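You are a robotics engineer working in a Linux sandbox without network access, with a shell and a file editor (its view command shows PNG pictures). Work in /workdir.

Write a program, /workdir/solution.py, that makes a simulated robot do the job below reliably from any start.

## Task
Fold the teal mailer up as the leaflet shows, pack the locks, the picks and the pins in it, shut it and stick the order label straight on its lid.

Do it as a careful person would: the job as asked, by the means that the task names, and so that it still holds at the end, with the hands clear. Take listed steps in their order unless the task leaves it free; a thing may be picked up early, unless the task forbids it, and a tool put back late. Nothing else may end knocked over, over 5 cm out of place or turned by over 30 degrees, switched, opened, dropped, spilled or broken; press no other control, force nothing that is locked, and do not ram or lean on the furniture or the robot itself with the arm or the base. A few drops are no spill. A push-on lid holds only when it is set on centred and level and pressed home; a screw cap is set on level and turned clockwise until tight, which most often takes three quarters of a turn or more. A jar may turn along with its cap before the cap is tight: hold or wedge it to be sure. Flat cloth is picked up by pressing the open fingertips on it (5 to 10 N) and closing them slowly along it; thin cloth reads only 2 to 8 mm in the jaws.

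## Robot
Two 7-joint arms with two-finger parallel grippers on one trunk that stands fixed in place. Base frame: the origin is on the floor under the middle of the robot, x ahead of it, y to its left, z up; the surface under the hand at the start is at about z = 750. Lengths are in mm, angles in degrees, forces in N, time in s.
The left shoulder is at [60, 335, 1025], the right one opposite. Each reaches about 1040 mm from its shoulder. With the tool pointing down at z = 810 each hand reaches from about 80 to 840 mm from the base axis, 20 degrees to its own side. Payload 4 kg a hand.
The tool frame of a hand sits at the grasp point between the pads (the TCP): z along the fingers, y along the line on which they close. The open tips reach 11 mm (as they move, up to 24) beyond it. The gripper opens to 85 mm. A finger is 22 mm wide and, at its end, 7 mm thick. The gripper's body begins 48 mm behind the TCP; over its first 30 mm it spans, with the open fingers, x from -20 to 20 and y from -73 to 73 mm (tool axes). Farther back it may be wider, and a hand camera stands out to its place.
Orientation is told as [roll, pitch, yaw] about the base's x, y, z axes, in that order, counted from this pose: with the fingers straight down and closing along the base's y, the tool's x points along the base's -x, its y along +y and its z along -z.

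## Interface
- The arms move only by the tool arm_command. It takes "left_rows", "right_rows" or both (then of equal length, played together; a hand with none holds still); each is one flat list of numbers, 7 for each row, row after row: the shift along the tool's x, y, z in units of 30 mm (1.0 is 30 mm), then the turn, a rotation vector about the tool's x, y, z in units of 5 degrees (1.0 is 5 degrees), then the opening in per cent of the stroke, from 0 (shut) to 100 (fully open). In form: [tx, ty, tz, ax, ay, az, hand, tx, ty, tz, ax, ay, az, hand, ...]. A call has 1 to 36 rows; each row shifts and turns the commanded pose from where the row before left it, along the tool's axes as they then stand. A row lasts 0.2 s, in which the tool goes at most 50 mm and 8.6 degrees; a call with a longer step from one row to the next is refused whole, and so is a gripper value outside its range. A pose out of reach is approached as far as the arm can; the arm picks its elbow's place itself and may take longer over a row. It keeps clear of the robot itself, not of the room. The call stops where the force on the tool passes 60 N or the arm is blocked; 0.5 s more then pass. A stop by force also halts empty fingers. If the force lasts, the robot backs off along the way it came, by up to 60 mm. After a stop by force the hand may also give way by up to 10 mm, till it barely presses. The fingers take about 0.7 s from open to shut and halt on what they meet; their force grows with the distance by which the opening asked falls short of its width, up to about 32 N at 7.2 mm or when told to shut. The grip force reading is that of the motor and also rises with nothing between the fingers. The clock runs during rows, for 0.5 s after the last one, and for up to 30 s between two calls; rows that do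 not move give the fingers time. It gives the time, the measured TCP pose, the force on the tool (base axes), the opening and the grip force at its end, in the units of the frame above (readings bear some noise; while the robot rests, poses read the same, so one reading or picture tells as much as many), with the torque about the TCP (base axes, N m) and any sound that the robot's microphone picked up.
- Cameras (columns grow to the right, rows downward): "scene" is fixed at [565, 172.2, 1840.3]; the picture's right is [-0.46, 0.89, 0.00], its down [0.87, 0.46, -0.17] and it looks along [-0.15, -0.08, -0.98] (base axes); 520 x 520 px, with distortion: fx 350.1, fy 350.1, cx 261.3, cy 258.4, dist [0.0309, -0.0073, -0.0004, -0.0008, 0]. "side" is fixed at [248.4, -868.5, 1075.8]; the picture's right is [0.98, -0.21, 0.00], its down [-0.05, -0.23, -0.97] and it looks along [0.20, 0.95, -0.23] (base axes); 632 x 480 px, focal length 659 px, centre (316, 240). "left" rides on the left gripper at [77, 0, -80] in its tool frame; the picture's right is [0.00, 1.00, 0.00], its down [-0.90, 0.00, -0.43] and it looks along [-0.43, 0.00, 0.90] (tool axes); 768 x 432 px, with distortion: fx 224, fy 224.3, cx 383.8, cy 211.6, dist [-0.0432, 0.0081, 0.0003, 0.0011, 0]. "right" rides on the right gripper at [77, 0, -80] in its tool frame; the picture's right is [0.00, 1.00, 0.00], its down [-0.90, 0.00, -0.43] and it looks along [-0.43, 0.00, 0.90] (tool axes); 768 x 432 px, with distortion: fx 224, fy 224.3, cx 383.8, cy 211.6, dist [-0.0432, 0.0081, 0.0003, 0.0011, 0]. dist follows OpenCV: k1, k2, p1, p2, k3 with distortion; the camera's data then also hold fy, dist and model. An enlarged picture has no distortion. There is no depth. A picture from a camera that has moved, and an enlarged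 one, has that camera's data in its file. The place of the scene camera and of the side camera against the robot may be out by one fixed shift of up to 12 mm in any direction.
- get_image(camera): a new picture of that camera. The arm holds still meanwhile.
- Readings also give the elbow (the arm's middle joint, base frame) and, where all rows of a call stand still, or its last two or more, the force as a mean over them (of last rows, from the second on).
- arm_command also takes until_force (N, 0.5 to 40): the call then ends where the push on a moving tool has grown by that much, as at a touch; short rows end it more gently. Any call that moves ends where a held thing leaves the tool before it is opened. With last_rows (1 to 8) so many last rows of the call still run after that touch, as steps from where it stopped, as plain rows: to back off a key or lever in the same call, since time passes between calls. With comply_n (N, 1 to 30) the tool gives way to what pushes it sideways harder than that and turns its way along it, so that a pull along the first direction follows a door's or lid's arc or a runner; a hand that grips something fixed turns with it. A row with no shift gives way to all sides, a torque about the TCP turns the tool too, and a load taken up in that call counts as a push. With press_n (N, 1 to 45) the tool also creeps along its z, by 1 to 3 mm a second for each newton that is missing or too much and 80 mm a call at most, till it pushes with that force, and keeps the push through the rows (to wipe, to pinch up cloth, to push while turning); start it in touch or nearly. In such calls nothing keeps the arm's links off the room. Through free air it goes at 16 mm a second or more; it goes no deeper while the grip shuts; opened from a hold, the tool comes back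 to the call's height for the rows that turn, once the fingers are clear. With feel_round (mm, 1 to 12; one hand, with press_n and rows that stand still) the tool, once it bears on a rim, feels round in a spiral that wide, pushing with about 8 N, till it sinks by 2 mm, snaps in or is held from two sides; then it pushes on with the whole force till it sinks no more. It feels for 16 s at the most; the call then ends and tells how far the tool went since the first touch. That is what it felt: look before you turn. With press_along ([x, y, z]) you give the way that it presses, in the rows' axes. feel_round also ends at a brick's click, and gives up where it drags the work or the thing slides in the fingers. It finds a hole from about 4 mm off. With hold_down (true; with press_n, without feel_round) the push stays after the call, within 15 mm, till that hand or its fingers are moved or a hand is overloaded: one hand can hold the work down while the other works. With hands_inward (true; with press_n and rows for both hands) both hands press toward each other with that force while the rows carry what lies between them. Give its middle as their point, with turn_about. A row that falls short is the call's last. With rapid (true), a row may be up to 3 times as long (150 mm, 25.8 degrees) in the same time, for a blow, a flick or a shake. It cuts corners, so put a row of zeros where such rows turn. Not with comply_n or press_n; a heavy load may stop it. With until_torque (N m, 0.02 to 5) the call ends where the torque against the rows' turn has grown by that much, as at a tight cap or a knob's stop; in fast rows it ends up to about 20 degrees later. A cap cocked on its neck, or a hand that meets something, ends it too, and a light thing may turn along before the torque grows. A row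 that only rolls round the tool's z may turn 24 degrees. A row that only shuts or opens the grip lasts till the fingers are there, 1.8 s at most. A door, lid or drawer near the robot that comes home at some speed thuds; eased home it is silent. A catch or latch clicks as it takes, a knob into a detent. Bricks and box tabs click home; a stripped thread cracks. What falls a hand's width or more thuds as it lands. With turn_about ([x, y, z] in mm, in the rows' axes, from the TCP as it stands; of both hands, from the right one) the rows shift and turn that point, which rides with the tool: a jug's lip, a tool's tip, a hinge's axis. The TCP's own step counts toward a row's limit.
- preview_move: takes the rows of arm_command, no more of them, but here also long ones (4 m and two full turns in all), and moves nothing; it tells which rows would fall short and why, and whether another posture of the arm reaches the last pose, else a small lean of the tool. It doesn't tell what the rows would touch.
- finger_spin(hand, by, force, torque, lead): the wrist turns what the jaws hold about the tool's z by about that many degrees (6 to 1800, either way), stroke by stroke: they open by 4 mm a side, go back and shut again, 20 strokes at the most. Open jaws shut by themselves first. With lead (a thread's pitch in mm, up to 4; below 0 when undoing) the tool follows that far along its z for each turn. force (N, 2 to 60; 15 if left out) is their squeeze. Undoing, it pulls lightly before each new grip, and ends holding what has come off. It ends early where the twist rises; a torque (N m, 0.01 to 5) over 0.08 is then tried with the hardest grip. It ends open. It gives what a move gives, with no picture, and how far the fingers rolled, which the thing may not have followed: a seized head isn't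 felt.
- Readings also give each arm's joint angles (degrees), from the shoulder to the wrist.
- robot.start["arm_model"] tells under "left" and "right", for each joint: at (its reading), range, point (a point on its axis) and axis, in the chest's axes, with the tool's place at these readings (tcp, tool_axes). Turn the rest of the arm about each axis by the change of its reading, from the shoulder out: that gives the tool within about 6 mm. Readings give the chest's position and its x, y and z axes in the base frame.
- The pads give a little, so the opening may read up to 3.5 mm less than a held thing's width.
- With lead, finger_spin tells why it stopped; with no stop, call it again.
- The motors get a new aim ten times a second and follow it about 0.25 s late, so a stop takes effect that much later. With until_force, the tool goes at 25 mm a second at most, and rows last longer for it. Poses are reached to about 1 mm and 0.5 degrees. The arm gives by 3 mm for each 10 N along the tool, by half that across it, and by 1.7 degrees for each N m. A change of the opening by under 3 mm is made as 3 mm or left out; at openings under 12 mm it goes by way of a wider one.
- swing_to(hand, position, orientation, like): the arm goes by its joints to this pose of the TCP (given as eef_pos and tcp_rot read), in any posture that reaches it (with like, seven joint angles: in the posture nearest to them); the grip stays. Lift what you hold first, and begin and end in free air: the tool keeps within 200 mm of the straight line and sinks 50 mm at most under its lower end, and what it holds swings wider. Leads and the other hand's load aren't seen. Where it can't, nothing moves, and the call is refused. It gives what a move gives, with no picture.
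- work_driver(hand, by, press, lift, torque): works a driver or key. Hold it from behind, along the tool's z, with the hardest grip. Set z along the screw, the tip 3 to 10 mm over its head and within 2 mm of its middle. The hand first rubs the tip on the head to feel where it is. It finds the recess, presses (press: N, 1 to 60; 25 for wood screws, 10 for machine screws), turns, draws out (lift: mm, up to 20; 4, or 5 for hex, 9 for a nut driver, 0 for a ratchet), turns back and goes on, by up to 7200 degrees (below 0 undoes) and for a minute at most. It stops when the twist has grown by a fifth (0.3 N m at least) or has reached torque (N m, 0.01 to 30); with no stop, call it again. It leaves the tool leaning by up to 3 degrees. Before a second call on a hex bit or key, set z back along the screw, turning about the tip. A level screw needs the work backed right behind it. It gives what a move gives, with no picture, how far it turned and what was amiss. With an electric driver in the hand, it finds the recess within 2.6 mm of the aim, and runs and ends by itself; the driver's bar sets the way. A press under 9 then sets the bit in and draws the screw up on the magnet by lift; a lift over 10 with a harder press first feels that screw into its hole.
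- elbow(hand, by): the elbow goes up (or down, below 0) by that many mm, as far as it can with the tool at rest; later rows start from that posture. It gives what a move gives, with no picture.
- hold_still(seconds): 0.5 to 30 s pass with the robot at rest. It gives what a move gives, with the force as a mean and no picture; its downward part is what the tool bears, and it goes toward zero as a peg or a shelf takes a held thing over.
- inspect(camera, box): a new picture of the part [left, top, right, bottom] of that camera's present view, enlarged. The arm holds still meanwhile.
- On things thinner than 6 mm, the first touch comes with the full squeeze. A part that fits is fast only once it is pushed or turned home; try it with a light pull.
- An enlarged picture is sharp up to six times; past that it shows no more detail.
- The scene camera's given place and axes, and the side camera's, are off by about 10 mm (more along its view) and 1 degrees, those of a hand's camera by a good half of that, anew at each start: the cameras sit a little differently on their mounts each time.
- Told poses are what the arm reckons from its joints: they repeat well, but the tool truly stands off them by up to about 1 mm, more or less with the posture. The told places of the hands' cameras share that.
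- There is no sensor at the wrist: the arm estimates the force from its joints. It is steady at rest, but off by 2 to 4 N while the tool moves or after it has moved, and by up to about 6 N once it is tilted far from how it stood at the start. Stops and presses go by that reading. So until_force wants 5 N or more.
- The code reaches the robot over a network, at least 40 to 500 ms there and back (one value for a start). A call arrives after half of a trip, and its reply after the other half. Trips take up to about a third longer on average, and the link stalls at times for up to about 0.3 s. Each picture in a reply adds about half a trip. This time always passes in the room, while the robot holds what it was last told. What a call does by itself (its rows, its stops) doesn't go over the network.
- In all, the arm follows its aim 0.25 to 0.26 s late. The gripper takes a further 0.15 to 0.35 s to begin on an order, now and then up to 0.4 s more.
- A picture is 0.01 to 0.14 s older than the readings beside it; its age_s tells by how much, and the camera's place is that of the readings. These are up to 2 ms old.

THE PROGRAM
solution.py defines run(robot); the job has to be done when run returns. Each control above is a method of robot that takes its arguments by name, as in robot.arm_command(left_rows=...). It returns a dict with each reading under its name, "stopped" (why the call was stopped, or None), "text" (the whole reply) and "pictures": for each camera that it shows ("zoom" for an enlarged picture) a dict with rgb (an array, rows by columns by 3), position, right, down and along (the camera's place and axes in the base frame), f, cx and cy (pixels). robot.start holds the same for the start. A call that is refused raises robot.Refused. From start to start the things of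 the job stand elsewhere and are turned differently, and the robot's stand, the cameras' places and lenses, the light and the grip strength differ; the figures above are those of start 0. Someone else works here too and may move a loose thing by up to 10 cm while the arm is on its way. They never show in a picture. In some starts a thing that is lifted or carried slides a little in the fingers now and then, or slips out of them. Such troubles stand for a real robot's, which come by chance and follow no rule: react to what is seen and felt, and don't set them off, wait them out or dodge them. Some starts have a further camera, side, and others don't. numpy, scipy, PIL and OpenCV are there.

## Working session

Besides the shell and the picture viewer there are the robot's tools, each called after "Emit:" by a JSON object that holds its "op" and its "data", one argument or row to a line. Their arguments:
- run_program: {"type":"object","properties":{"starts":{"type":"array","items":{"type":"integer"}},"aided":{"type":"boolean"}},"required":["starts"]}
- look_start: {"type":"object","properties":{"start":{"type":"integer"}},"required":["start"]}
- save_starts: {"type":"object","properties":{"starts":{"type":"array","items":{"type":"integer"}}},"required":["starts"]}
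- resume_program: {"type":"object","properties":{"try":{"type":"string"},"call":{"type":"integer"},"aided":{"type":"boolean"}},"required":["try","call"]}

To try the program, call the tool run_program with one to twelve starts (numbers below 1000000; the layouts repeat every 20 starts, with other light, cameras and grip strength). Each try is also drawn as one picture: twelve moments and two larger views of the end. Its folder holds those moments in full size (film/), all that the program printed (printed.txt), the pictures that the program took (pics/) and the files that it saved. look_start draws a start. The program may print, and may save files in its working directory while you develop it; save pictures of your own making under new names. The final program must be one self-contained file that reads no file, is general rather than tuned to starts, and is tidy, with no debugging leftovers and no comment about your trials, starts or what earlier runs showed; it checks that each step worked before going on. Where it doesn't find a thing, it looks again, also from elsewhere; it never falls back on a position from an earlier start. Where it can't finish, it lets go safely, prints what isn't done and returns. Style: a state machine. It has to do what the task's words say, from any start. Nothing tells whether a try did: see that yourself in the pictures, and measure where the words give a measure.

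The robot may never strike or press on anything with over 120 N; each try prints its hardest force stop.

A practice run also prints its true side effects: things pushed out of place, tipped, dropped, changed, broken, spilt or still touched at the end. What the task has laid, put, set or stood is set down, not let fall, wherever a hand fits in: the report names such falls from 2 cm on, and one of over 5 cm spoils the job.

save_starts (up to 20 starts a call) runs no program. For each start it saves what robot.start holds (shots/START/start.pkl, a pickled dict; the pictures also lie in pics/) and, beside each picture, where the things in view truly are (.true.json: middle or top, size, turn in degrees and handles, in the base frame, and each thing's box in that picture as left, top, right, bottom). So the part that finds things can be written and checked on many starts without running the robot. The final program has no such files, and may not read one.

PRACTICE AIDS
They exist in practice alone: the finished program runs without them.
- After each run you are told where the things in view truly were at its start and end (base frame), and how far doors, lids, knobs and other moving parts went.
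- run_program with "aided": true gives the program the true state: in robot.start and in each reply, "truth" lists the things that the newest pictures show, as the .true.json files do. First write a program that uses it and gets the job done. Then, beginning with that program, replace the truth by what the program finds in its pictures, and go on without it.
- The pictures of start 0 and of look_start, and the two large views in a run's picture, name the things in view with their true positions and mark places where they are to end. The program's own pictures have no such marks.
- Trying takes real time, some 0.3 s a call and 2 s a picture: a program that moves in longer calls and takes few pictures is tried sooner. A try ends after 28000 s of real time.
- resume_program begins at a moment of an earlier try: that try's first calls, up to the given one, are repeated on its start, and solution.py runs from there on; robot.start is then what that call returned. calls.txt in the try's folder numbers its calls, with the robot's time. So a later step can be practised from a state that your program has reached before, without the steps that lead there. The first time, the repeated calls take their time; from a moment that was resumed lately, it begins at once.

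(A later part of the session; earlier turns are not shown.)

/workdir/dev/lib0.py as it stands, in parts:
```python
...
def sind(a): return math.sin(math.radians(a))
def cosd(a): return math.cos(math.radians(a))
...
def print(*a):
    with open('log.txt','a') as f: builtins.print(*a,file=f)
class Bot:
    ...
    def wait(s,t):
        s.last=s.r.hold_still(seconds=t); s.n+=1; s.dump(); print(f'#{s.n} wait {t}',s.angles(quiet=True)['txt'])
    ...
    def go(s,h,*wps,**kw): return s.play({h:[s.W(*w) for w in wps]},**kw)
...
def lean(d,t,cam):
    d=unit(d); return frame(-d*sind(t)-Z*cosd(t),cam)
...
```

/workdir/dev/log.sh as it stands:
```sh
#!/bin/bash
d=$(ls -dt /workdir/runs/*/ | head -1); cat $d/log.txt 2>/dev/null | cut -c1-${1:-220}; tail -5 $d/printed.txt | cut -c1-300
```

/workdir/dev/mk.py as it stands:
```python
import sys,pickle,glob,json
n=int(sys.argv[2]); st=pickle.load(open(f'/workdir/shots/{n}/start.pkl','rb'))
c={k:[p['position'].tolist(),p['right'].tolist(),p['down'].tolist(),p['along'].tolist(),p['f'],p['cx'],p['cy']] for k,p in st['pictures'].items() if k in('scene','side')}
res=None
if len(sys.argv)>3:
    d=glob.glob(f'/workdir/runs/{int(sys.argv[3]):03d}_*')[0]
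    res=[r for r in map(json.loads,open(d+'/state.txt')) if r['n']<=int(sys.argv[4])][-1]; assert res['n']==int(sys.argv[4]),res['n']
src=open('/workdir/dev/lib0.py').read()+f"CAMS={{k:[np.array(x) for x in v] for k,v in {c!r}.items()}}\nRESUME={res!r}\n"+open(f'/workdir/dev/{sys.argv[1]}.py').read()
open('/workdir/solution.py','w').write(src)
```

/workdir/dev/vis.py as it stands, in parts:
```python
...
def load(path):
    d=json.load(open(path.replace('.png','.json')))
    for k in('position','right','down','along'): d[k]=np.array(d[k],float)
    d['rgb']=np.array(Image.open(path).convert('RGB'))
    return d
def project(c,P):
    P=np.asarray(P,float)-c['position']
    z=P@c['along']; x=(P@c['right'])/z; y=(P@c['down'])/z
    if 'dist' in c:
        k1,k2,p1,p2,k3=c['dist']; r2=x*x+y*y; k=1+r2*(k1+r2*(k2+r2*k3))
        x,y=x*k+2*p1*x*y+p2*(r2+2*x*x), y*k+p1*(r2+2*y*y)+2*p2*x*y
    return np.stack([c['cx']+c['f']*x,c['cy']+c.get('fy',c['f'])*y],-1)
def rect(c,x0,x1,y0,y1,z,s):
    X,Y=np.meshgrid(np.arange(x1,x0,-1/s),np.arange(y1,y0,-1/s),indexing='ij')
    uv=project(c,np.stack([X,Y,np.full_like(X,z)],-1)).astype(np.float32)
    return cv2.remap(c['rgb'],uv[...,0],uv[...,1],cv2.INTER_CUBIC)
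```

```bash
cd /workdir; dev/log.sh | tail -n +6
```

```text
#6  l[30 -11 -6] d(0.5 6.5 15.4) 2deg F(-2.1 4.1 36.6) r[22 -108 -0] d(0.9 -9.7 0.7) 1deg F(1.7 -13.1 3.1) | 
#7  l[30 -11 -6] d(0.5 6.5 15.4) 2deg F(-1.9 4.3 36.5) r[22 -94 36] d(0.7 -8.9 1.6) 1deg F(1.8 -12.2 5.8) | front=42
#8  l[30 -5 -3] d(0.5 0.7 12.4) F(-3.7 -3.4 32.2) r[22 -125 38] d(0.4 -0.3 0.7) F(0.6 -0.0 0.4) | front=17
#9  r[22 -125 5] d(0.1 -0.1 1.3) F(0.1 -0.3 -0.3) | 
#10  l[0 32 20] d(-0.1 0.2 0.0) F(0.8 0.4 2.0) | 
#11  l[0 32 -3] d(0.2 0.6 12.2) F(-3.8 -5.1 30.8) | 
#12 to 90 r[22 -64 40] d(-0.6 -2.2 1.6) F(0.1 -3.6 1.6) | front=88
#13  r[22 -114 8] d(0.3 -0.4 0.2) F(-0.2 -0.5 -0.2) | front=43
#14 to 90 r[22 -64 40] d(-0.1 -0.8 1.5) F(-0.9 -2.9 2.0) | front=89
#15 wait 10 box(0,1,1) -0deg
#16  r[22 -114 8] d(-0.1 0.2 0.5) F(-0.5 -0.1 -0.7) | front=52
#17 to 120 r[22 -43 38] d(0.6 -1.7 0.2) F(-0.3 -4.4 0.1) | front=117
#18  r[22 -109 17] d(0.4 0.0 0.8) F(0.9 -0.2 -0.3) | front=60
#19 to 120 r[22 -43 38] d(0.3 -0.7 0.8) F(0.6 -3.6 1.3) | front=118
#20  r[22 -109 17] d(0.5 -0.1 0.7) F(-0.1 -0.7 -0.3) | front=63
#21 to 120 r[22 -43 38] d(0.2 -0.9 1.5) F(0.8 -3.7 0.4) | front=117
#22 wait 10 box(1,1,1) -0deg
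#23  r[22 -109 17] d(0.7 0.7 0.8) F(0.1 -0.4 -0.3) | front=69
#24 to 145 r[22 -29 27] d(0.0 -1.1 4.1) F(0.2 -4.6 6.7) | Lfront_ear=-6 Rfront_ear=-6 front=138
#25  r[22 -106 20] d(0.4 0.7 0.8) F(0.3 0.8 1.3) | Lfront_ear=-1 Rfront_ear=-1 front=75
#26 to 160 r[22 -24 17] d(-0.1 -2.5 9.3) F(4.7 -8.7 17.8) | Lfront_ear=-23 Rfront_ear=-23 front=146
#27  r[22 -103 24] d(0.3 0.9 1.4) F(-0.0 -1.1 0.0) | Lfront_ear=-12 Rfront_ear=-12 front=81
#28 to 175 r[22 -21 6] d(0.2 0.0 10.3) F(4.1 -6.2 19.0) | Lfront_ear=-74 Rfront_ear=-74 front=160
#29  r[22 -99 27] d(0.6 0.4 0.7) F(-0.7 0.7 0.5) | Lfront_ear=-37 Rfront_ear=-37 front=88
#30 to 175 r[22 -21 6] d(0.1 0.0 9.9) F(5.0 -6.9 17.9) | Lfront_ear=-77 Rfront_ear=-77 front=161
#31 wait 10 Lfront_ear=-78 Rfront_ear=-78 box(1,2,1) -0deg
#32  r[22 -99 27] d(0.1 0.8 1.8) F(-0.5 -1.4 0.2) | Lfront_ear=-45 Rfront_ear=-45 front=96
#34 wait 30 
```

```bash
cd /workdir; cat > dev/e4.py <<'E'
def run(robot):
    b=Bot(robot)
    RR=lean([0,-1,0],-1,[0,-1,0])
    def at(a):
        if a<=90: return ([22,-51.5-11-1.4-55*cosd(a),max(5,55*sind(a)-15)],RR,0)
        return ([22,-51.5-11-1.4*sind(a)-42*cosd(a),1.4-1.4*cosd(a)+42*sind(a)],RR,0)
    lo=15
    for top,hold in ((130,0),(130,5),(130,10),(130,20),(130,30),(130,60),(130,120)):
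        b.go('right',*[at(a) for a in range(lo,top+1,5)],step=12,tag=f'to {top}')
        while hold>0: b.wait(min(30,hold)); hold-=30
        lo=55
        b.go('right',*[at(a) for a in range(top-5,lo-1,-10)],step=12)
    b.wait(30);b.wait(30)
E
python3 dev/mk.py e4 0 13 11
```

```text
(no output)
```

Emit:
{"op": "resume_program", "data": {
  "try": "013_start0",
  "call": 11,
  "aided": true
}}

```text
start 0: the program ran to its end; ended at 386 s after 26 calls; force stops 0; side effects: order box is still touched; picture: runs/014_start0/film.png
truly, at the start (base frame, mm): teal mailer middle [387.0, 94.0, 751.0], turned -90.0 degrees; locks middle [470.0, 456.0, 767.0], turned -99.0 degrees; teal mailer inside top [391.0, 94.0, 753.0], turned -90.0 degrees; picks middle [333.0, 484.0, 767.0], turned -97.0 degrees; pins middle [401.0, 470.0, 767.0], turned -106.0 degrees; order label middle [396.0, -253.0, 825.0], turned -89.0 degrees; goods board middle [401.0, 470.0, 754.0], turned -102.0 degrees; teal mailer right outer wall middle [387.0, -22.0, 751.0], turned to -0.0 degrees (shut 90.0, open 0.0); parcel middle [592.0, 620.0, 785.0], turned -90.0 degrees; teal mailer right front ear middle [310.0, -13.0, 751.0], turned to -0.0 degrees (shut 90.0, open 0.0); teal mailer right wall top middle [387.0, -53.0, 751.0], turned to -0.0 degrees (shut 90.0, open 0.0); teal mailer front wall middle [308.0, 94.0, 751.0], turned to 0.0 degrees (shut 90.0, open 0.0); teal mailer right back ear middle [465.0, -13.0, 751.0], turned to 0.0 degrees (shut 90.0, open 0.0); teal mailer back wall middle [466.0, 94.0, 751.0], turned to -0.0 degrees (shut 90.0, open 0.0); teal mailer right inner wall middle [387.0, -83.0, 751.0], turned to -0.0 degrees (shut 90.0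, open 0.0); label cassette middle [620.0, 420.0, 774.0], turned -90.0 degrees
truly, at the end (base frame, mm): teal mailer middle [389.0, 93.0, 751.0], turned -90.0 degrees; locks middle [470.0, 456.0, 767.0], turned -99.0 degrees; teal mailer inside top [393.0, 93.0, 753.0], turned -90.0 degrees; picks middle [333.0, 484.0, 767.0], turned -97.0 degrees; pins middle [401.0, 470.0, 767.0], turned -106.0 degrees; order label middle [396.0, -253.0, 825.0], turned -89.0 degrees; teal mailer front wall middle [331.0, 93.0, 778.0], turned to 75.8 degrees (shut 90.0, open 0.0); teal mailer back wall middle [468.0, 93.0, 751.0], turned to 0.0 degrees (shut 90.0, open 0.0); teal mailer right front ear middle [331.0, -15.0, 777.0], turned to 0.0 degrees (shut 90.0, open 0.0); teal mailer left back ear middle [467.0, 200.0, 751.0], turned to 0.0 degrees (shut 90.0, open 0.0); teal mailer left outer wall middle [389.0, 209.0, 751.0], turned to 0.0 degrees (shut 90.0, open 0.0); teal mailer lid middle [546.0, 93.0, 751.0], turned to -0.0 degrees (shut 90.0, open 0.0); teal mailer left front ear middle [331.0, 200.0, 777.0], turned to 0.0 degrees (shut 90.0, open 0.0); teal mailer right back ear middle [467.0, -15.0, 751.0], turned to 0.0 degrees (shut 90.0, open 0.0); teal mailer right outer wall middle [389.0, -23.0, 751.0], turned to 0.0 degrees (shut 90.0, open 0.0); teal mailer left wall top middle [389.0, 239.0, 752.0], turned to -0.0 degrees (shut 90.0, open 0.0)
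truly, parts that move: teal mailer right outer wall turns from 90 (shut) to 0 (open) degrees: -0 at the start, -0 to -0 on the way, 0 at the end; teal mailer right front ear turns from 90 (shut) to 0 (open) degrees: -0 at the start, -0 to -0 on the way, 0 at the end; teal mailer right wall top turns from 90 (shut) to 0 (open) degrees: -0 at the start, -0 to -0 on the way, -0 at the end; teal mailer front wall turns from 90 (shut) to 0 (open) degrees: 0 at the start, 0 to 127.9 on the way, 75.8 at the end; teal mailer right back ear turns from 90 (shut) to 0 (open) degrees: 0 at the start, 0 to 0 on the way, 0 at the end; teal mailer back wall turns from 90 (shut) to 0 (open) degrees: -0 at the start, -0 to -0 on the way, 0 at the end; teal mailer right inner wall turns from 90 (shut) to 0 (open) degrees: -0 at the start, -0 to -0 on the way, -0 at the end; teal mailer left inner wall turns from 90 (shut) to 0 (open) degrees: -0 at the start, -0 to -0 on the way, -0 at the end
```

```bash
cd /workdir; dev/log.sh
```

```text
#12 to 130 r[22 -37 34] d(-0.2 -2.1 1.6) F(0.4 -3.7 2.6) | box(0,0,1) -0deg front=126
#13  r[22 -95 30] d(0.7 -0.1 1.0) F(-0.8 -0.3 0.4) | front=64
#14 to 130 r[22 -37 34] d(0.1 -0.8 1.4) F(2.1 -4.6 1.8) | front=128
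#15 wait 5 box(0,1,1) -0deg
#16  r[22 -95 30] d(0.7 -0.2 0.9) F(-0.1 -1.0 -0.3) | front=75
#17 to 130 r[22 -37 34] d(-0.1 -0.3 1.7) F(-1.6 -2.9 3.4) | front=127
#18 wait 10 
#19  r[22 -95 30] d(-0.5 -0.1 0.7) F(-0.1 -0.7 -0.2) | front=75
#20 to 130 r[22 -37 34] d(0.3 0.1 1.6) F(0.7 -2.0 2.3) | front=128
#21 wait 20 box(1,1,1) -0deg
#22  r[22 -95 30] d(0.7 -0.5 1.1) F(-0.2 0.6 0.2) | front=76
#23 to 130 r[22 -37 34] d(0.1 -0.5 2.2) F(0.6 -1.0 3.1) | front=126
#24 wait 30 
#25  r[22 -95 30] d(0.2 -0.3 1.7) F(0.9 -0.4 0.9) | front=76
#26 to 130 r[22 -37 34] d(0.0 -0.1 2.3) F(-1.0 -2.0 3.7) | front=127
#27 wait 30 box(1,2,1) -0deg front=126
#28 wait 30 
#29  r[22 -95 30] d(0.5 -0.3 1.2) F(0.4 -0.2 -0.6) | front=76
#30 to 130 r[22 -37 34] d(-0.1 0.1 1.8) F(-1.5 -1.7 2.1) | front=127
#31 wait 30 front=126
#32 wait 30 
#33 wait 30 
#34 wait 30 
#35  r[22 -95 30] d(0.2 0.1 1.3) F(0.2 -0.0 1.0) | front=76
#36 wait 30 
#37 wait 30 
```

```bash
cd /workdir; ls; ls dev; cat dev/lib0.py; cat dev/mk.py; cat dev/e3.py; cat dev/log.sh; cat dev/sheet.py
```

```text
dev
pics
runs
shots
solution.py
start0
e1.py
e2.py
e3.py
e4.py
lib0.py
log.sh
mk.py
sheet.py
vis.py
import numpy as np, cv2, math
from scipy.spatial.transform import Rotation as Rot
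R0 = np.diag([-1.0, 1.0, -1.0])
HANDS=('left','right')
np.set_printoptions(precision=1,suppress=True,linewidth=200)
def rpy2R(rpy): return Rot.from_euler('xyz', rpy, degrees=True).as_matrix() @ R0
def R2rpy(R): return Rot.from_matrix(R @ R0.T).as_euler('xyz', degrees=True)
def unit(v):
    v=np.asarray(v,float); return v/np.linalg.norm(v)
def rot(axis,deg): return Rot.from_rotvec(unit(axis)*math.radians(deg)).as_matrix()
def sind(a): return math.sin(math.radians(a))
def cosd(a): return math.cos(math.radians(a))
def frame(z, x):
    z=unit(z); x=np.asarray(x,float); x=unit(x-z*(x@z)); return np.column_stack([x,np.cross(z,x),z])
def reach(g):
    y=37-42.5*(1-g/100); return 11+math.sqrt(57.5**2-y*y)-44
import builtins
_LOG=[]
def print(*a):
    with open('log.txt','a') as f: builtins.print(*a,file=f)
class Bot:
    def __init__(s, robot):
        s.r=robot; s.last=robot.start
        s.p={};s.R={}
        for h in HANDS: s.sync(h)
        s.g={h:float(np.clip(s.last[h+'_opening']/0.85,0,100)) for h in HANDS}
        for h in HANDS:
            if s.g[h]<3: s.g[h]=0
        s.o=np.zeros(3); s.B=np.eye(3); s.n=0; s.seen={}
        if RESUME:
            s.n=RESUME['n']; s.o=np.array(RESUME['o']); s.B=np.array(RESUME['B']); s.g=RESUME['g']
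            s.p={h:np.array(v) for h,v in RESUME['p'].items()}; s.R={h:np.array(v) for h,v in RESUME['R'].items()}
    def dump(s):
        import json
        with open('state.txt','a') as f: f.write(json.dumps(dict(n=s.n,o=s.o.tolist(),B=s.B.tolist(),g=s.g,p={h:v.tolist() for h,v in s.p.items()},R={h:v.tolist() for h,v in s.R.items()}))+'\n')
    def wait(s,t):
        s.last=s.r.hold_still(seconds=t); s.n+=1; s.dump(); print(f'#{s.n} wait {t}',s.angles(quiet=True)['txt'])
    def setbox(s,c,yaw):
        s.o=np.array([c[0],c[1],750.]); s.B=rot([0,0,1],yaw)
    def sync(s,h):
        s.p[h]=np.array(s.last[h+'_eef_pos']); s.R[h]=rpy2R(s.last[h+'_tcp_rot'])
    def W(s,tip,R,g):
        R=s.B@R
        return (s.o+s.B@np.array(tip,float)-R[:,2]*reach(g),R,g)
    def tip(s,h,meas=True):
        if meas:
            R=rpy2R(s.last[h+'_tcp_rot']); p=np.array(s.last[h+'_eef_pos'])
        else: R,p=s.R[h],s.p[h]
        return s.B.T@(p+R[:,2]*reach(s.g[h])-s.o)
    def play(s,paths,step=40,ang=8,tag='',**kw):
        rows={h:[] for h in paths}; poses={h:[] for h in paths}
        cur={h:(s.p[h],s.R[h],s.g[h]) for h in paths}
        for k in range(max(len(v) for v in paths.values())):
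            seg={};n=1
            for h,v in paths.items():
                p,R,g=v[min(k,len(v)-1)]
                rv=Rot.from_matrix(cur[h][1].T@R).as_rotvec()
                seg[h]=(p,R,g,rv)
                n=max(n,math.ceil(np.linalg.norm(p-cur[h][0])/step-1e-6),math.ceil(np.degrees(np.linalg.norm(rv))/ang-1e-6))
            for h,(p,R,g,rv) in seg.items():
                p0,Rc,g0=cur[h]
                for i in range(n):
                    rows[h].append([*(Rc.T@(p-p0)/n/30),*(np.degrees(rv)/n/5),g])
                    Rc=Rc@Rot.from_rotvec(rv/n).as_matrix()
                    poses[h].append((p0+(p-p0)*(i+1)/n,Rc,g))
                cur[h]=(p,R,g)
        N=len(next(iter(rows.values())))
        for i in range(0,N,36):
            s.last=s.r.arm_command(**{h+'_rows':[float(x) for r in rows[h][i:i+36] for x in r] for h in rows},**kw); s.n+=1
            for h in rows: s.p[h],s.R[h],s.g[h]=poses[h][min(N,i+36)-1]
            bad=s.last['stopped']
            head=s.last['text'].split('time_s')[0].strip()
            extra=[l for l in s.last['text'].split('\n') if not l.startswith(('left','right','chest','time_s','stopped in'))]
            if extra: print('   TEXT',extra)
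            if bad:
                for h in rows: s.sync(h)
                break
        f=lambda v,d=1:' '.join(f'{x:.{d}f}' for x in v)
        txt=f'#{s.n} {tag}'
        for h in rows:
            e=np.degrees(Rot.from_matrix(cur[h][1].T@rpy2R(s.last[h+'_tcp_rot'])).magnitude())
            aim=s.B.T@(cur[h][0]+cur[h][1][:,2]*reach(cur[h][2])-s.o)
            txt+=f" {h[0]}[{f(aim,0)}] d({f(s.tip(h)-aim)}){f' {e:.0f}deg' if e>1 else ''} F({f(s.B.T@np.array(s.last[h+'_wrist_force']))})"
        if s.last['stopped']: txt+=' STOP '+s.last['stopped'][:100]
        print(txt,'|',s.angles(quiet=True)['txt']); s.dump()
        return s.last
    def go(s,h,*wps,**kw): return s.play({h:[s.W(*w) for w in wps]},**kw)
    def look(s,cam,c=(0,0,20),r=160,show=True):
        pic=s.r.start['pictures'].get(cam) if cam in('scene','side') else None
        if cam in ('scene','side'):
            pic=CAMS[cam]
            d=s.o+s.B@np.array(c,float)-pic[0]; z=d@pic[3]
            x,y=pic[5]+pic[4]*(d@pic[1])/z,pic[6]+pic[4]*(d@pic[2])/z; k=pic[4]*r/z
            a=0.76 if cam=='side' else 1
            out=s.r.inspect(camera=cam,box=[int(max(0,x-k)),int(max(0,y-k*a)),int(x+k),int(y+k*a)])
        else: out=s.r.get_image(camera=cam)
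        s.n+=1
        if show: s.angles(out)
        s.dump()
        return out
    def angles(s,out=None,quiet=False):
        out=out or s.last; t=out.get('truth') or []
        txt=[]; A={short(x['name']):x.get('now',x) for x in t}
        for k,x in A.items():
            if k=='teal_mailer':
                c=s.B.T@(np.array(x['centre'])-s.o); yaw=x['yaw']-np.degrees(np.arctan2(s.B[1,0],s.B[0,0]))
                st=f"box({c[0]:.0f},{c[1]:.0f},{c[2]:.0f}) {yaw:.0f}deg"+(f" tilt {x['tilt']}" if x['tilt'] else '')
            elif not isinstance(x,dict): st=f'{x:.0f}'.replace('-0','0')
            else: continue
            if s.seen.get(k,'0')!=st: txt.append(st if k=='teal_mailer' else f'{k}={st}')
            s.seen[k]=st
        A['txt']=' '.join(sorted(txt))
        if not quiet and txt: print(f'#{s.n}   ',A['txt'])
        return A
def short(n):
    return n.replace('teal mailer ','').replace('right ','R').replace('left ','L').replace(' wall','').replace(' ','_')
Z=np.array([0,0,1.])
def lean(d,t,cam):
    d=unit(d); return frame(-d*sind(t)-Z*cosd(t),cam)
def relocate(b):
    A=b.angles(quiet=True)['teal_mailer']; b.setbox(A['centre'],A['yaw'])
import sys,pickle,glob,json
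n=int(sys.argv[2]); st=pickle.load(open(f'/workdir/shots/{n}/start.pkl','rb'))
c={k:[p['position'].tolist(),p['right'].tolist(),p['down'].tolist(),p['along'].tolist(),p['f'],p['cx'],p['cy']] for k,p in st['pictures'].items() if k in('scene','side')}
res=None
if len(sys.argv)>3:
    d=glob.glob(f'/workdir/runs/{int(sys.argv[3]):03d}_*')[0]
    res=[r for r in map(json.loads,open(d+'/state.txt')) if r['n']<=int(sys.argv[4])][-1]; assert res['n']==int(sys.argv[4]),res['n']
src=open('/workdir/dev/lib0.py').read()+f"CAMS={{k:[np.array(x) for x in v] for k,v in {c!r}.items()}}\nRESUME={res!r}\n"+open(f'/workdir/dev/{sys.argv[1]}.py').read()
open('/workdir/solution.py','w').write(src)
def run(robot):
    b=Bot(robot); b.setbox([387,94],-90)
    RL=lean([-1,0,0],40,[-1,0,0])
    RR=lean([0,-1,0],-1,[0,-1,0])
    b.play({'left':[b.W([-150,0,200],RL,0)],'right':[b.W([60,-120,200],RR,0)]})
    b.go('left',([30,-5,20],RL,0))
    b.go('left',([30,-5,-6],RL,0),step=5)
    b.go('right',([22,-122,25],RR,0))
    b.go('right',([22,-122,-0.5],RR,0),step=6)
    pre=10
    for A in ([0],range(3,46,3)):
        b.play({'left':[b.W([30,-11,-6],RL,0)],'right':[b.W([22,-62.5-(55-pre)*cosd(a),(55-pre*.4)*sind(a)-0.5],RR,0) for a in A]},step=3)
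    b.play({'left':[b.W([30,-5,-3],RL,0)],'right':[b.W([22,-125,38],RR,0)]},step=8)
    b.go('right',([22,-125,5],RR,0))
    b.go('left',([30,-5,20],RL,0),([0,32,20],RL,0))
    b.go('left',([0,32,-3],RL,0),step=5)
    def at(a):
        if a<=90: return ([22,-51.5-11-1.4-55*cosd(a),max(5,55*sind(a)-15)],RR,0)
        return ([22,-51.5-11-1.4*sind(a)-42*cosd(a),1.4-1.4*cosd(a)+42*sind(a)],RR,0)
    lo=15
    for top,hold in ((90,0),(90,10),(120,0),(120,0),(120,10),(145,0),(160,0),(175,0),(175,10)):
        b.go('right',*[at(a) for a in range(lo,top+1,5)],step=8,tag=f'to {top}')
        if hold: b.wait(hold)
        lo=int(b.angles(quiet=True)['front']*0.3//5*5)
        b.go('right',*[at(a) for a in range(top-5,lo-1,-10)],step=12)
    b.look('side',[0,-60,30],120)
    b.wait(30)
#!/bin/bash
d=$(ls -dt /workdir/runs/*/ | head -1); cat $d/log.txt 2>/dev/null | cut -c1-${1:-220}; tail -5 $d/printed.txt | cut -c1-300
import sys,glob,os
from PIL import Image, ImageDraw
run=sys.argv[1]
d=sorted(glob.glob('/workdir/runs/*'),key=os.path.getmtime)[-1] if run=='l' else sorted(glob.glob(f'/workdir/runs/{int(run):03d}_*'))[0]
fs=[f for f in sorted(glob.glob(d+'/pics/*.png')) if not os.path.basename(f).startswith('000')]
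w=int(sys.argv[2]) if len(sys.argv)>2 else 480
if len(sys.argv)>3:
    sel=sys.argv[3]
    if ':' in sel: fs=eval(f'fs[{sel}]')
    elif sel[0].isalpha(): fs=[f for f in fs if sel in f.split('/')[-1]]
    else: fs=[f for f in fs if str(int(os.path.basename(f).split('_')[0])) in sel.split(',')]
nc=min(len(fs),max(1,1600//w)); ims=[]
for f in fs:
    im=Image.open(f).convert('RGB'); k=min(w/im.width,0.76*w/im.height); im=im.resize((int(im.width*k),int(im.height*k)),Image.LANCZOS)
    ImageDraw.Draw(im).text((3,3),os.path.basename(f)[:-4],fill=(255,0,0)); ims.append(im)
h=max(i.height for i in ims)
W=Image.new('RGB',(nc*w,h*((len(ims)+nc-1)//nc)))
for i,im in enumerate(ims): W.paste(im,((i%nc)*w,(i//nc)*h))
W.save('/tmp/a.png'); print(d,len(fs),W.size)
```

View /workdir/start0/pics/000_scene.png

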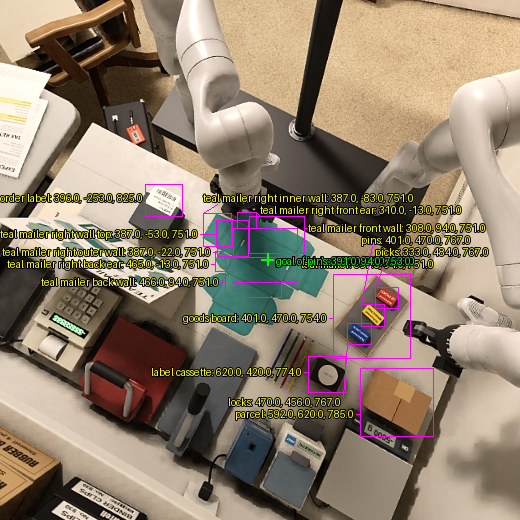

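```bash
cd /workdir; cat dev/vis.py; ls runs; ls runs/002*/pics | head -30; ls pics | head; ls shots/0 shots/0/pics; cat shots/0/pics/000_scene.true.json | head -c 3000
```

```text
import numpy as np, cv2, json
from PIL import Image
def load(path):
    d=json.load(open(path.replace('.png','.json')))
    for k in('position','right','down','along'): d[k]=np.array(d[k],float)
    d['rgb']=np.array(Image.open(path).convert('RGB'))
    return d
def project(c,P):
    P=np.asarray(P,float)-c['position']
    z=P@c['along']; x=(P@c['right'])/z; y=(P@c['down'])/z
    if 'dist' in c:
        k1,k2,p1,p2,k3=c['dist']; r2=x*x+y*y; k=1+r2*(k1+r2*(k2+r2*k3))
        x,y=x*k+2*p1*x*y+p2*(r2+2*x*x), y*k+p1*(r2+2*y*y)+2*p2*x*y
    return np.stack([c['cx']+c['f']*x,c['cy']+c.get('fy',c['f'])*y],-1)
def rect(c,x0,x1,y0,y1,z,s):
    X,Y=np.meshgrid(np.arange(x1,x0,-1/s),np.arange(y1,y0,-1/s),indexing='ij')
    uv=project(c,np.stack([X,Y,np.full_like(X,z)],-1)).astype(np.float32)
    return cv2.remap(c['rgb'],uv[...,0],uv[...,1],cv2.INTER_CUBIC)
002_start0
003_start0
004_start0
005_start0
006_start0
007_start0
008_start0
009_start4
010_start4
011_start0
012_start0
013_start0
014_start0
000_left.json
000_left.png
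000_right.json
000_right.png
000_scene.json
000_scene.png
000_side.json
000_side.png
003_right.json
003_right.png
004_zoom.json
004_zoom.png
006_zoom.json
006_zoom.png
008_right.json
008_right.png
009_zoom.json
009_zoom.png
011_zoom.json
011_zoom.png
012_zoom.json
012_zoom.png
013_zoom.json
013_zoom.png
017_right.json
017_right.png
018_zoom.json
018_zoom.png
019_zoom.json
019_zoom.png
shots/0:
pics
start.pkl

shots/0/pics:
000_left.json
000_left.png
000_left.true.json
000_right.json
000_right.png
000_right.true.json
000_scene.json
000_scene.png
000_scene.true.json
000_side.json
000_side.png
000_side.true.json
{"time_s": 0.0, "things": [{"name": "teal mailer", "centre": [387.0, 94.0, 751.0], "size": [176.0, 103.0, 3.0], "yaw": -90.0, "tilt": 0, "foot_top_z": [750.0, 753.0], "box": [233, 228, 297, 282]}, {"name": "locks", "centre": [470.0, 456.0, 767.0], "size": [58.0, 36.0, 16.0], "yaw": -99.0, "tilt": 0, "foot_top_z": [759.0, 775.0], "box": [347, 323, 371, 344]}, {"name": "teal mailer inside", "top": [391.0, 94.0, 753.0], "size": [132.0, 76.0], "yaw": -90.0}, {"name": "picks", "centre": [333.0, 484.0, 767.0], "size": [56.0, 38.0, 16.0], "yaw": -97.0, "tilt": 0, "foot_top_z": [759.0, 775.0], "box": [375, 287, 398, 308]}, {"name": "pins", "centre": [401.0, 470.0, 767.0], "size": [60.0, 32.0, 16.0], "yaw": -106.0, "tilt": 0, "foot_top_z": [759.0, 775.0], "box": [361, 304, 384, 326]}, {"name": "order label", "centre": [396.0, -253.0, 825.0], "size": [90.0, 66.0, 0.0], "yaw": -89.0, "tilt": 0, "foot_top_z": [825.0, 826.0], "box": [145, 184, 182, 216]}, {"name": "goods board", "centre": [401.0, 470.0, 754.0], "size": [130.0, 220.0, 9.0], "yaw": -102.0, "tilt": 0, "foot_top_z": [750.0, 759.0], "box": [333, 274, 410, 358]}, {"name": "teal mailer right outer wall", "centre": [387.0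, -22.0, 751.0], "moves": "turns", "axis": [-1.0, 0.0, 0.0], "pivot": [387.0, 6.0, 751.0], "now": -0.0, "shut_open": [90.0, 0.0], "box": [217, 220, 248, 256]}, {"name": "parcel", "centre": [592.0, 620.0, 785.0], "size": [150.0, 110.0, 70.0], "yaw": -90.0, "tilt": 0, "foot_top_z": [750.0, 820.0], "box": [360, 368, 433, 436]}, {"name": "teal mailer right front ear", "centre": [310.0, -13.0, 751.0], "handles": [[313.0, -31.0, 751.0]], "moves": "turns", "axis": [-1.0, 0.0, 0.0], "pivot": [307.0, 9.0, 751.0], "now": -0.0, "shut_open": [90.0, 0.0], "box": [237, 212, 256, 228]}, {"name": "teal mailer right wall top", "centre": [387.0, -53.0, 751.0], "moves": "turns", "axis": [-1.0, 0.0, 0.0], "pivot": [387.0, -49.0, 751.0], "now": -0.0, "shut_open": [90.0, 0.0], "box": [216, 220, 232, 247]}, {"name": "teal mailer front wall", "centre": [308.0, 94.0, 751.0], "moves": "turns", "axis": [0.0, 1.0, 0.0], "pivot": [336.0, 94.0, 751.0], "now": 0.0, "shut_open": [90.0, 0.0], "box": [249, 216, 304, 253]}, {"name": "teal mailer right back ear", "centre": [465.0, -13.0, 751.0], "handles": [[461.0, -30.0, 751.0]], "moves": "turns", "axis": [-1.0, 0.0, 0.0], "pivot": [467.0, 9.0, 751.0], "now": 0.0, "shut_open": [90.0, 0.0], "box": [215, 251, 233, 271]}, {"name": "teal mailer back wall", "centre": [466.0, 94.0, 751.0], "moves": "turns", "axis": [0.0, -1.0, 0.0], "pivot": [439.0, 94.0, 751.0], "now": -0.0, "shut_open": [90.0, 0.0], "box": [225, 257, 281, 297]}, {"name": "teal mailer right inner wall", "centre": [387.0, -83.0, 751.0], "handles": [[387.0, -102.0, 751.0]], "moves": "turns", "axis": [-1.0, 0.0, 0.0], "pivot": [387.0, -56.0, 751.0], "now": -0.0, "shut_open": [90.0, 0.0], "box": [203, 213, 231, 246]}, {"name": "label cassette", "centre": [620.0, 420.0, 774.0], "size": [86.0, 72.0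, 48.0], "yaw"
```

```bash
cd /workdir; python3 - <<'E'
from PIL import Image
import glob
fs=sorted(glob.glob('runs/002_start0/pics/*.png'))
print(fs)
E
python3 dev/sheet.py 2 520; ls /tmp/*.png
```

```text
['runs/002_start0/pics/000_left.png', 'runs/002_start0/pics/000_right.png', 'runs/002_start0/pics/000_scene.png', 'runs/002_start0/pics/000_side.png', 'runs/002_start0/pics/003_right.png', 'runs/002_start0/pics/004_zoom.png', 'runs/002_start0/pics/006_zoom.png', 'runs/002_start0/pics/008_right.png', 'runs/002_start0/pics/009_zoom.png', 'runs/002_start0/pics/011_zoom.png', 'runs/002_start0/pics/012_zoom.png', 'runs/002_start0/pics/013_zoom.png', 'runs/002_start0/pics/017_right.png', 'runs/002_start0/pics/018_zoom.png', 'runs/002_start0/pics/019_zoom.png', 'runs/002_start0/pics/020_zoom.png']
/workdir/runs/002_start0 12 (1560, 1576)
/tmp/a.png
/tmp/all_scene.png
/tmp/b.png
```

View /tmp/a.png

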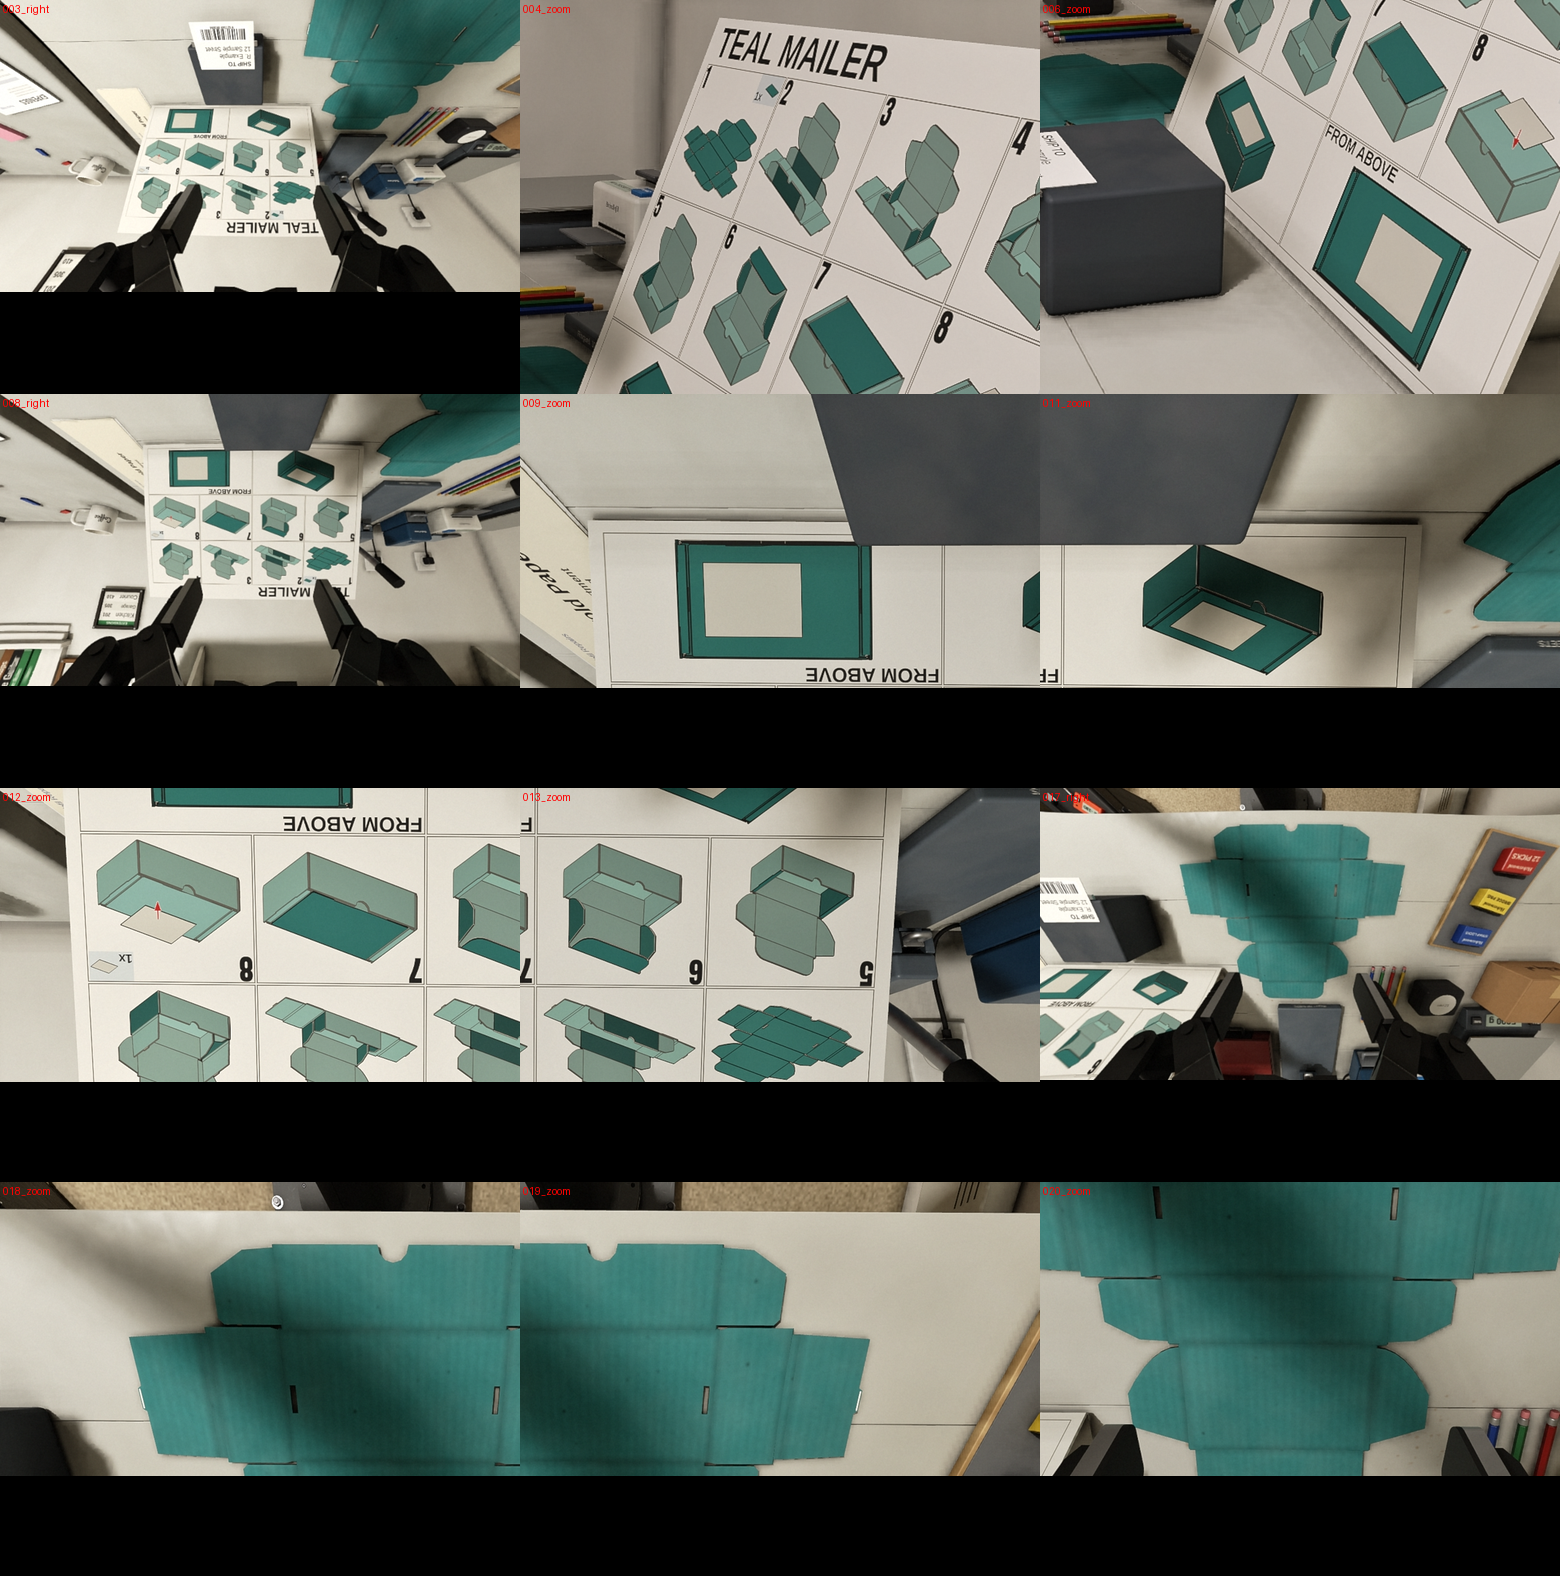

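```bash
cd /workdir; cat > /tmp/m1.py <<'E'
import sys; sys.path.insert(0,'dev')
from vis import *
import pickle
# rectify the zoom pictures into box frame (start 0: centre 387,94, yaw -90)
out=[]
for n in (18,19,20):
    c=load(f'runs/002_start0/pics/0{n}_zoom.png'); print(c['rgb'].shape,c['f'],c['position'])
    s=3.5
    U,V=np.meshgrid(np.arange(-215,215,1/s),np.arange(265,-115,-1/s))
    P=np.stack([387+V,94-U,np.full_like(U,752.7)],-1)
    uv=project(c,P).astype(np.float32)
    out.append(cv2.remap(c['rgb'],uv[...,0],uv[...,1],cv2.INTER_CUBIC))
m=np.zeros_like(out[0])
for o in out[::-1]:
    k=o.sum(2)>0; k=cv2.erode(k.astype(np.uint8),np.ones((5,5)))>0; m[k]=o[k]
np.save('/tmp/rect.npy',m)
Image.fromarray(m).save('/tmp/a.png'); print(m.shape)
st=pickle.load(open('shots/0/start.pkl','rb'))
print(st['arm_model']['left'])
import json
for i in range(20):
    T={t['name']:t for t in json.load(open(f'shots/{i}/pics/000_scene.true.json'))['things']}
    for c in('side','left','right'):
        for t in json.load(open(f'shots/{i}/pics/000_{c}.true.json'))['things']: T.setdefault(t['name'],t)
    m=T['teal mailer']; l=T['order label']; g=T['goods board']
    print(i,m['centre'][:2],m['yaw'],'label',np.array(l['centre'][:2])-m['centre'][:2],l['yaw'],'board',np.array(g['centre'][:2])-m['centre'][:2],g['yaw'])
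E
python3 /tmp/m1.py
```

```text
(435, 768, 3) 511.5 [ 370.5  107.9 1048.3]
(435, 768, 3) 513.8 [ 370.5  107.8 1048.2]
(435, 768, 3) 599.7 [ 370.5  107.8 1048.2]
(1330, 1505, 3)
{'at': [3.71, 17.83, 41.14, 81.43, -11.65, 85.06, -143.0], 'range': [[-175.0, 175.0], [-126.0, 126.0], [-175.0, 175.0], [2.0, 145.0], [-175.0, 175.0], [-117.0, 117.0], [-175.0, 175.0]], 'point': [[60.0, 330.0, -128.4], [60.3, 335.4, 0.0], [125.0, 337.6, 200.3], [193.0, 328.3, 399.3], [362.4, 448.4, 380.1], [446.7, 511.9, 370.9], [446.8, 511.8, 203.5]], 'axis': [[0.0, 0.0, -1.0], [0.0647, 0.9979, 0.0], [0.3055, -0.0198, 0.952], [-0.5763, 0.792, 0.2014], [0.7951, 0.6004, -0.0861], [-0.6026, 0.798, 0.0003], [-0.0001, 0.0003, -1.0]], 'slides': [False, False, False, False, False, False, False], 'tcp': [446.8, 511.8, 61.4], 'tool_axes': [[-1.0, -0.001, 0.0001], [-0.001, 1.0, 0.0003], [-0.0001, 0.0003, -1.0]]}
0 [387.0, 94.0] -90.0 label [   9. -347.] -89.0 board [ 14. 376.] -102.0
1 [371.0, -108.0] -66.0 label [  19. -342.] -90.0 board [-13. 364.] 173.0
2 [320.0, -35.0] -117.0 label [  21. -377.] -90.0 board [ 18. 322.] -10.0Traceback (most recent call last):
  File "/tmp/m1.py", line 25, in <module>
    m=T['teal mailer']; l=T['order label']; g=T['goods board']
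                                              ~^^^^^^^^^^^^^^^
KeyError: 'goods board'
```

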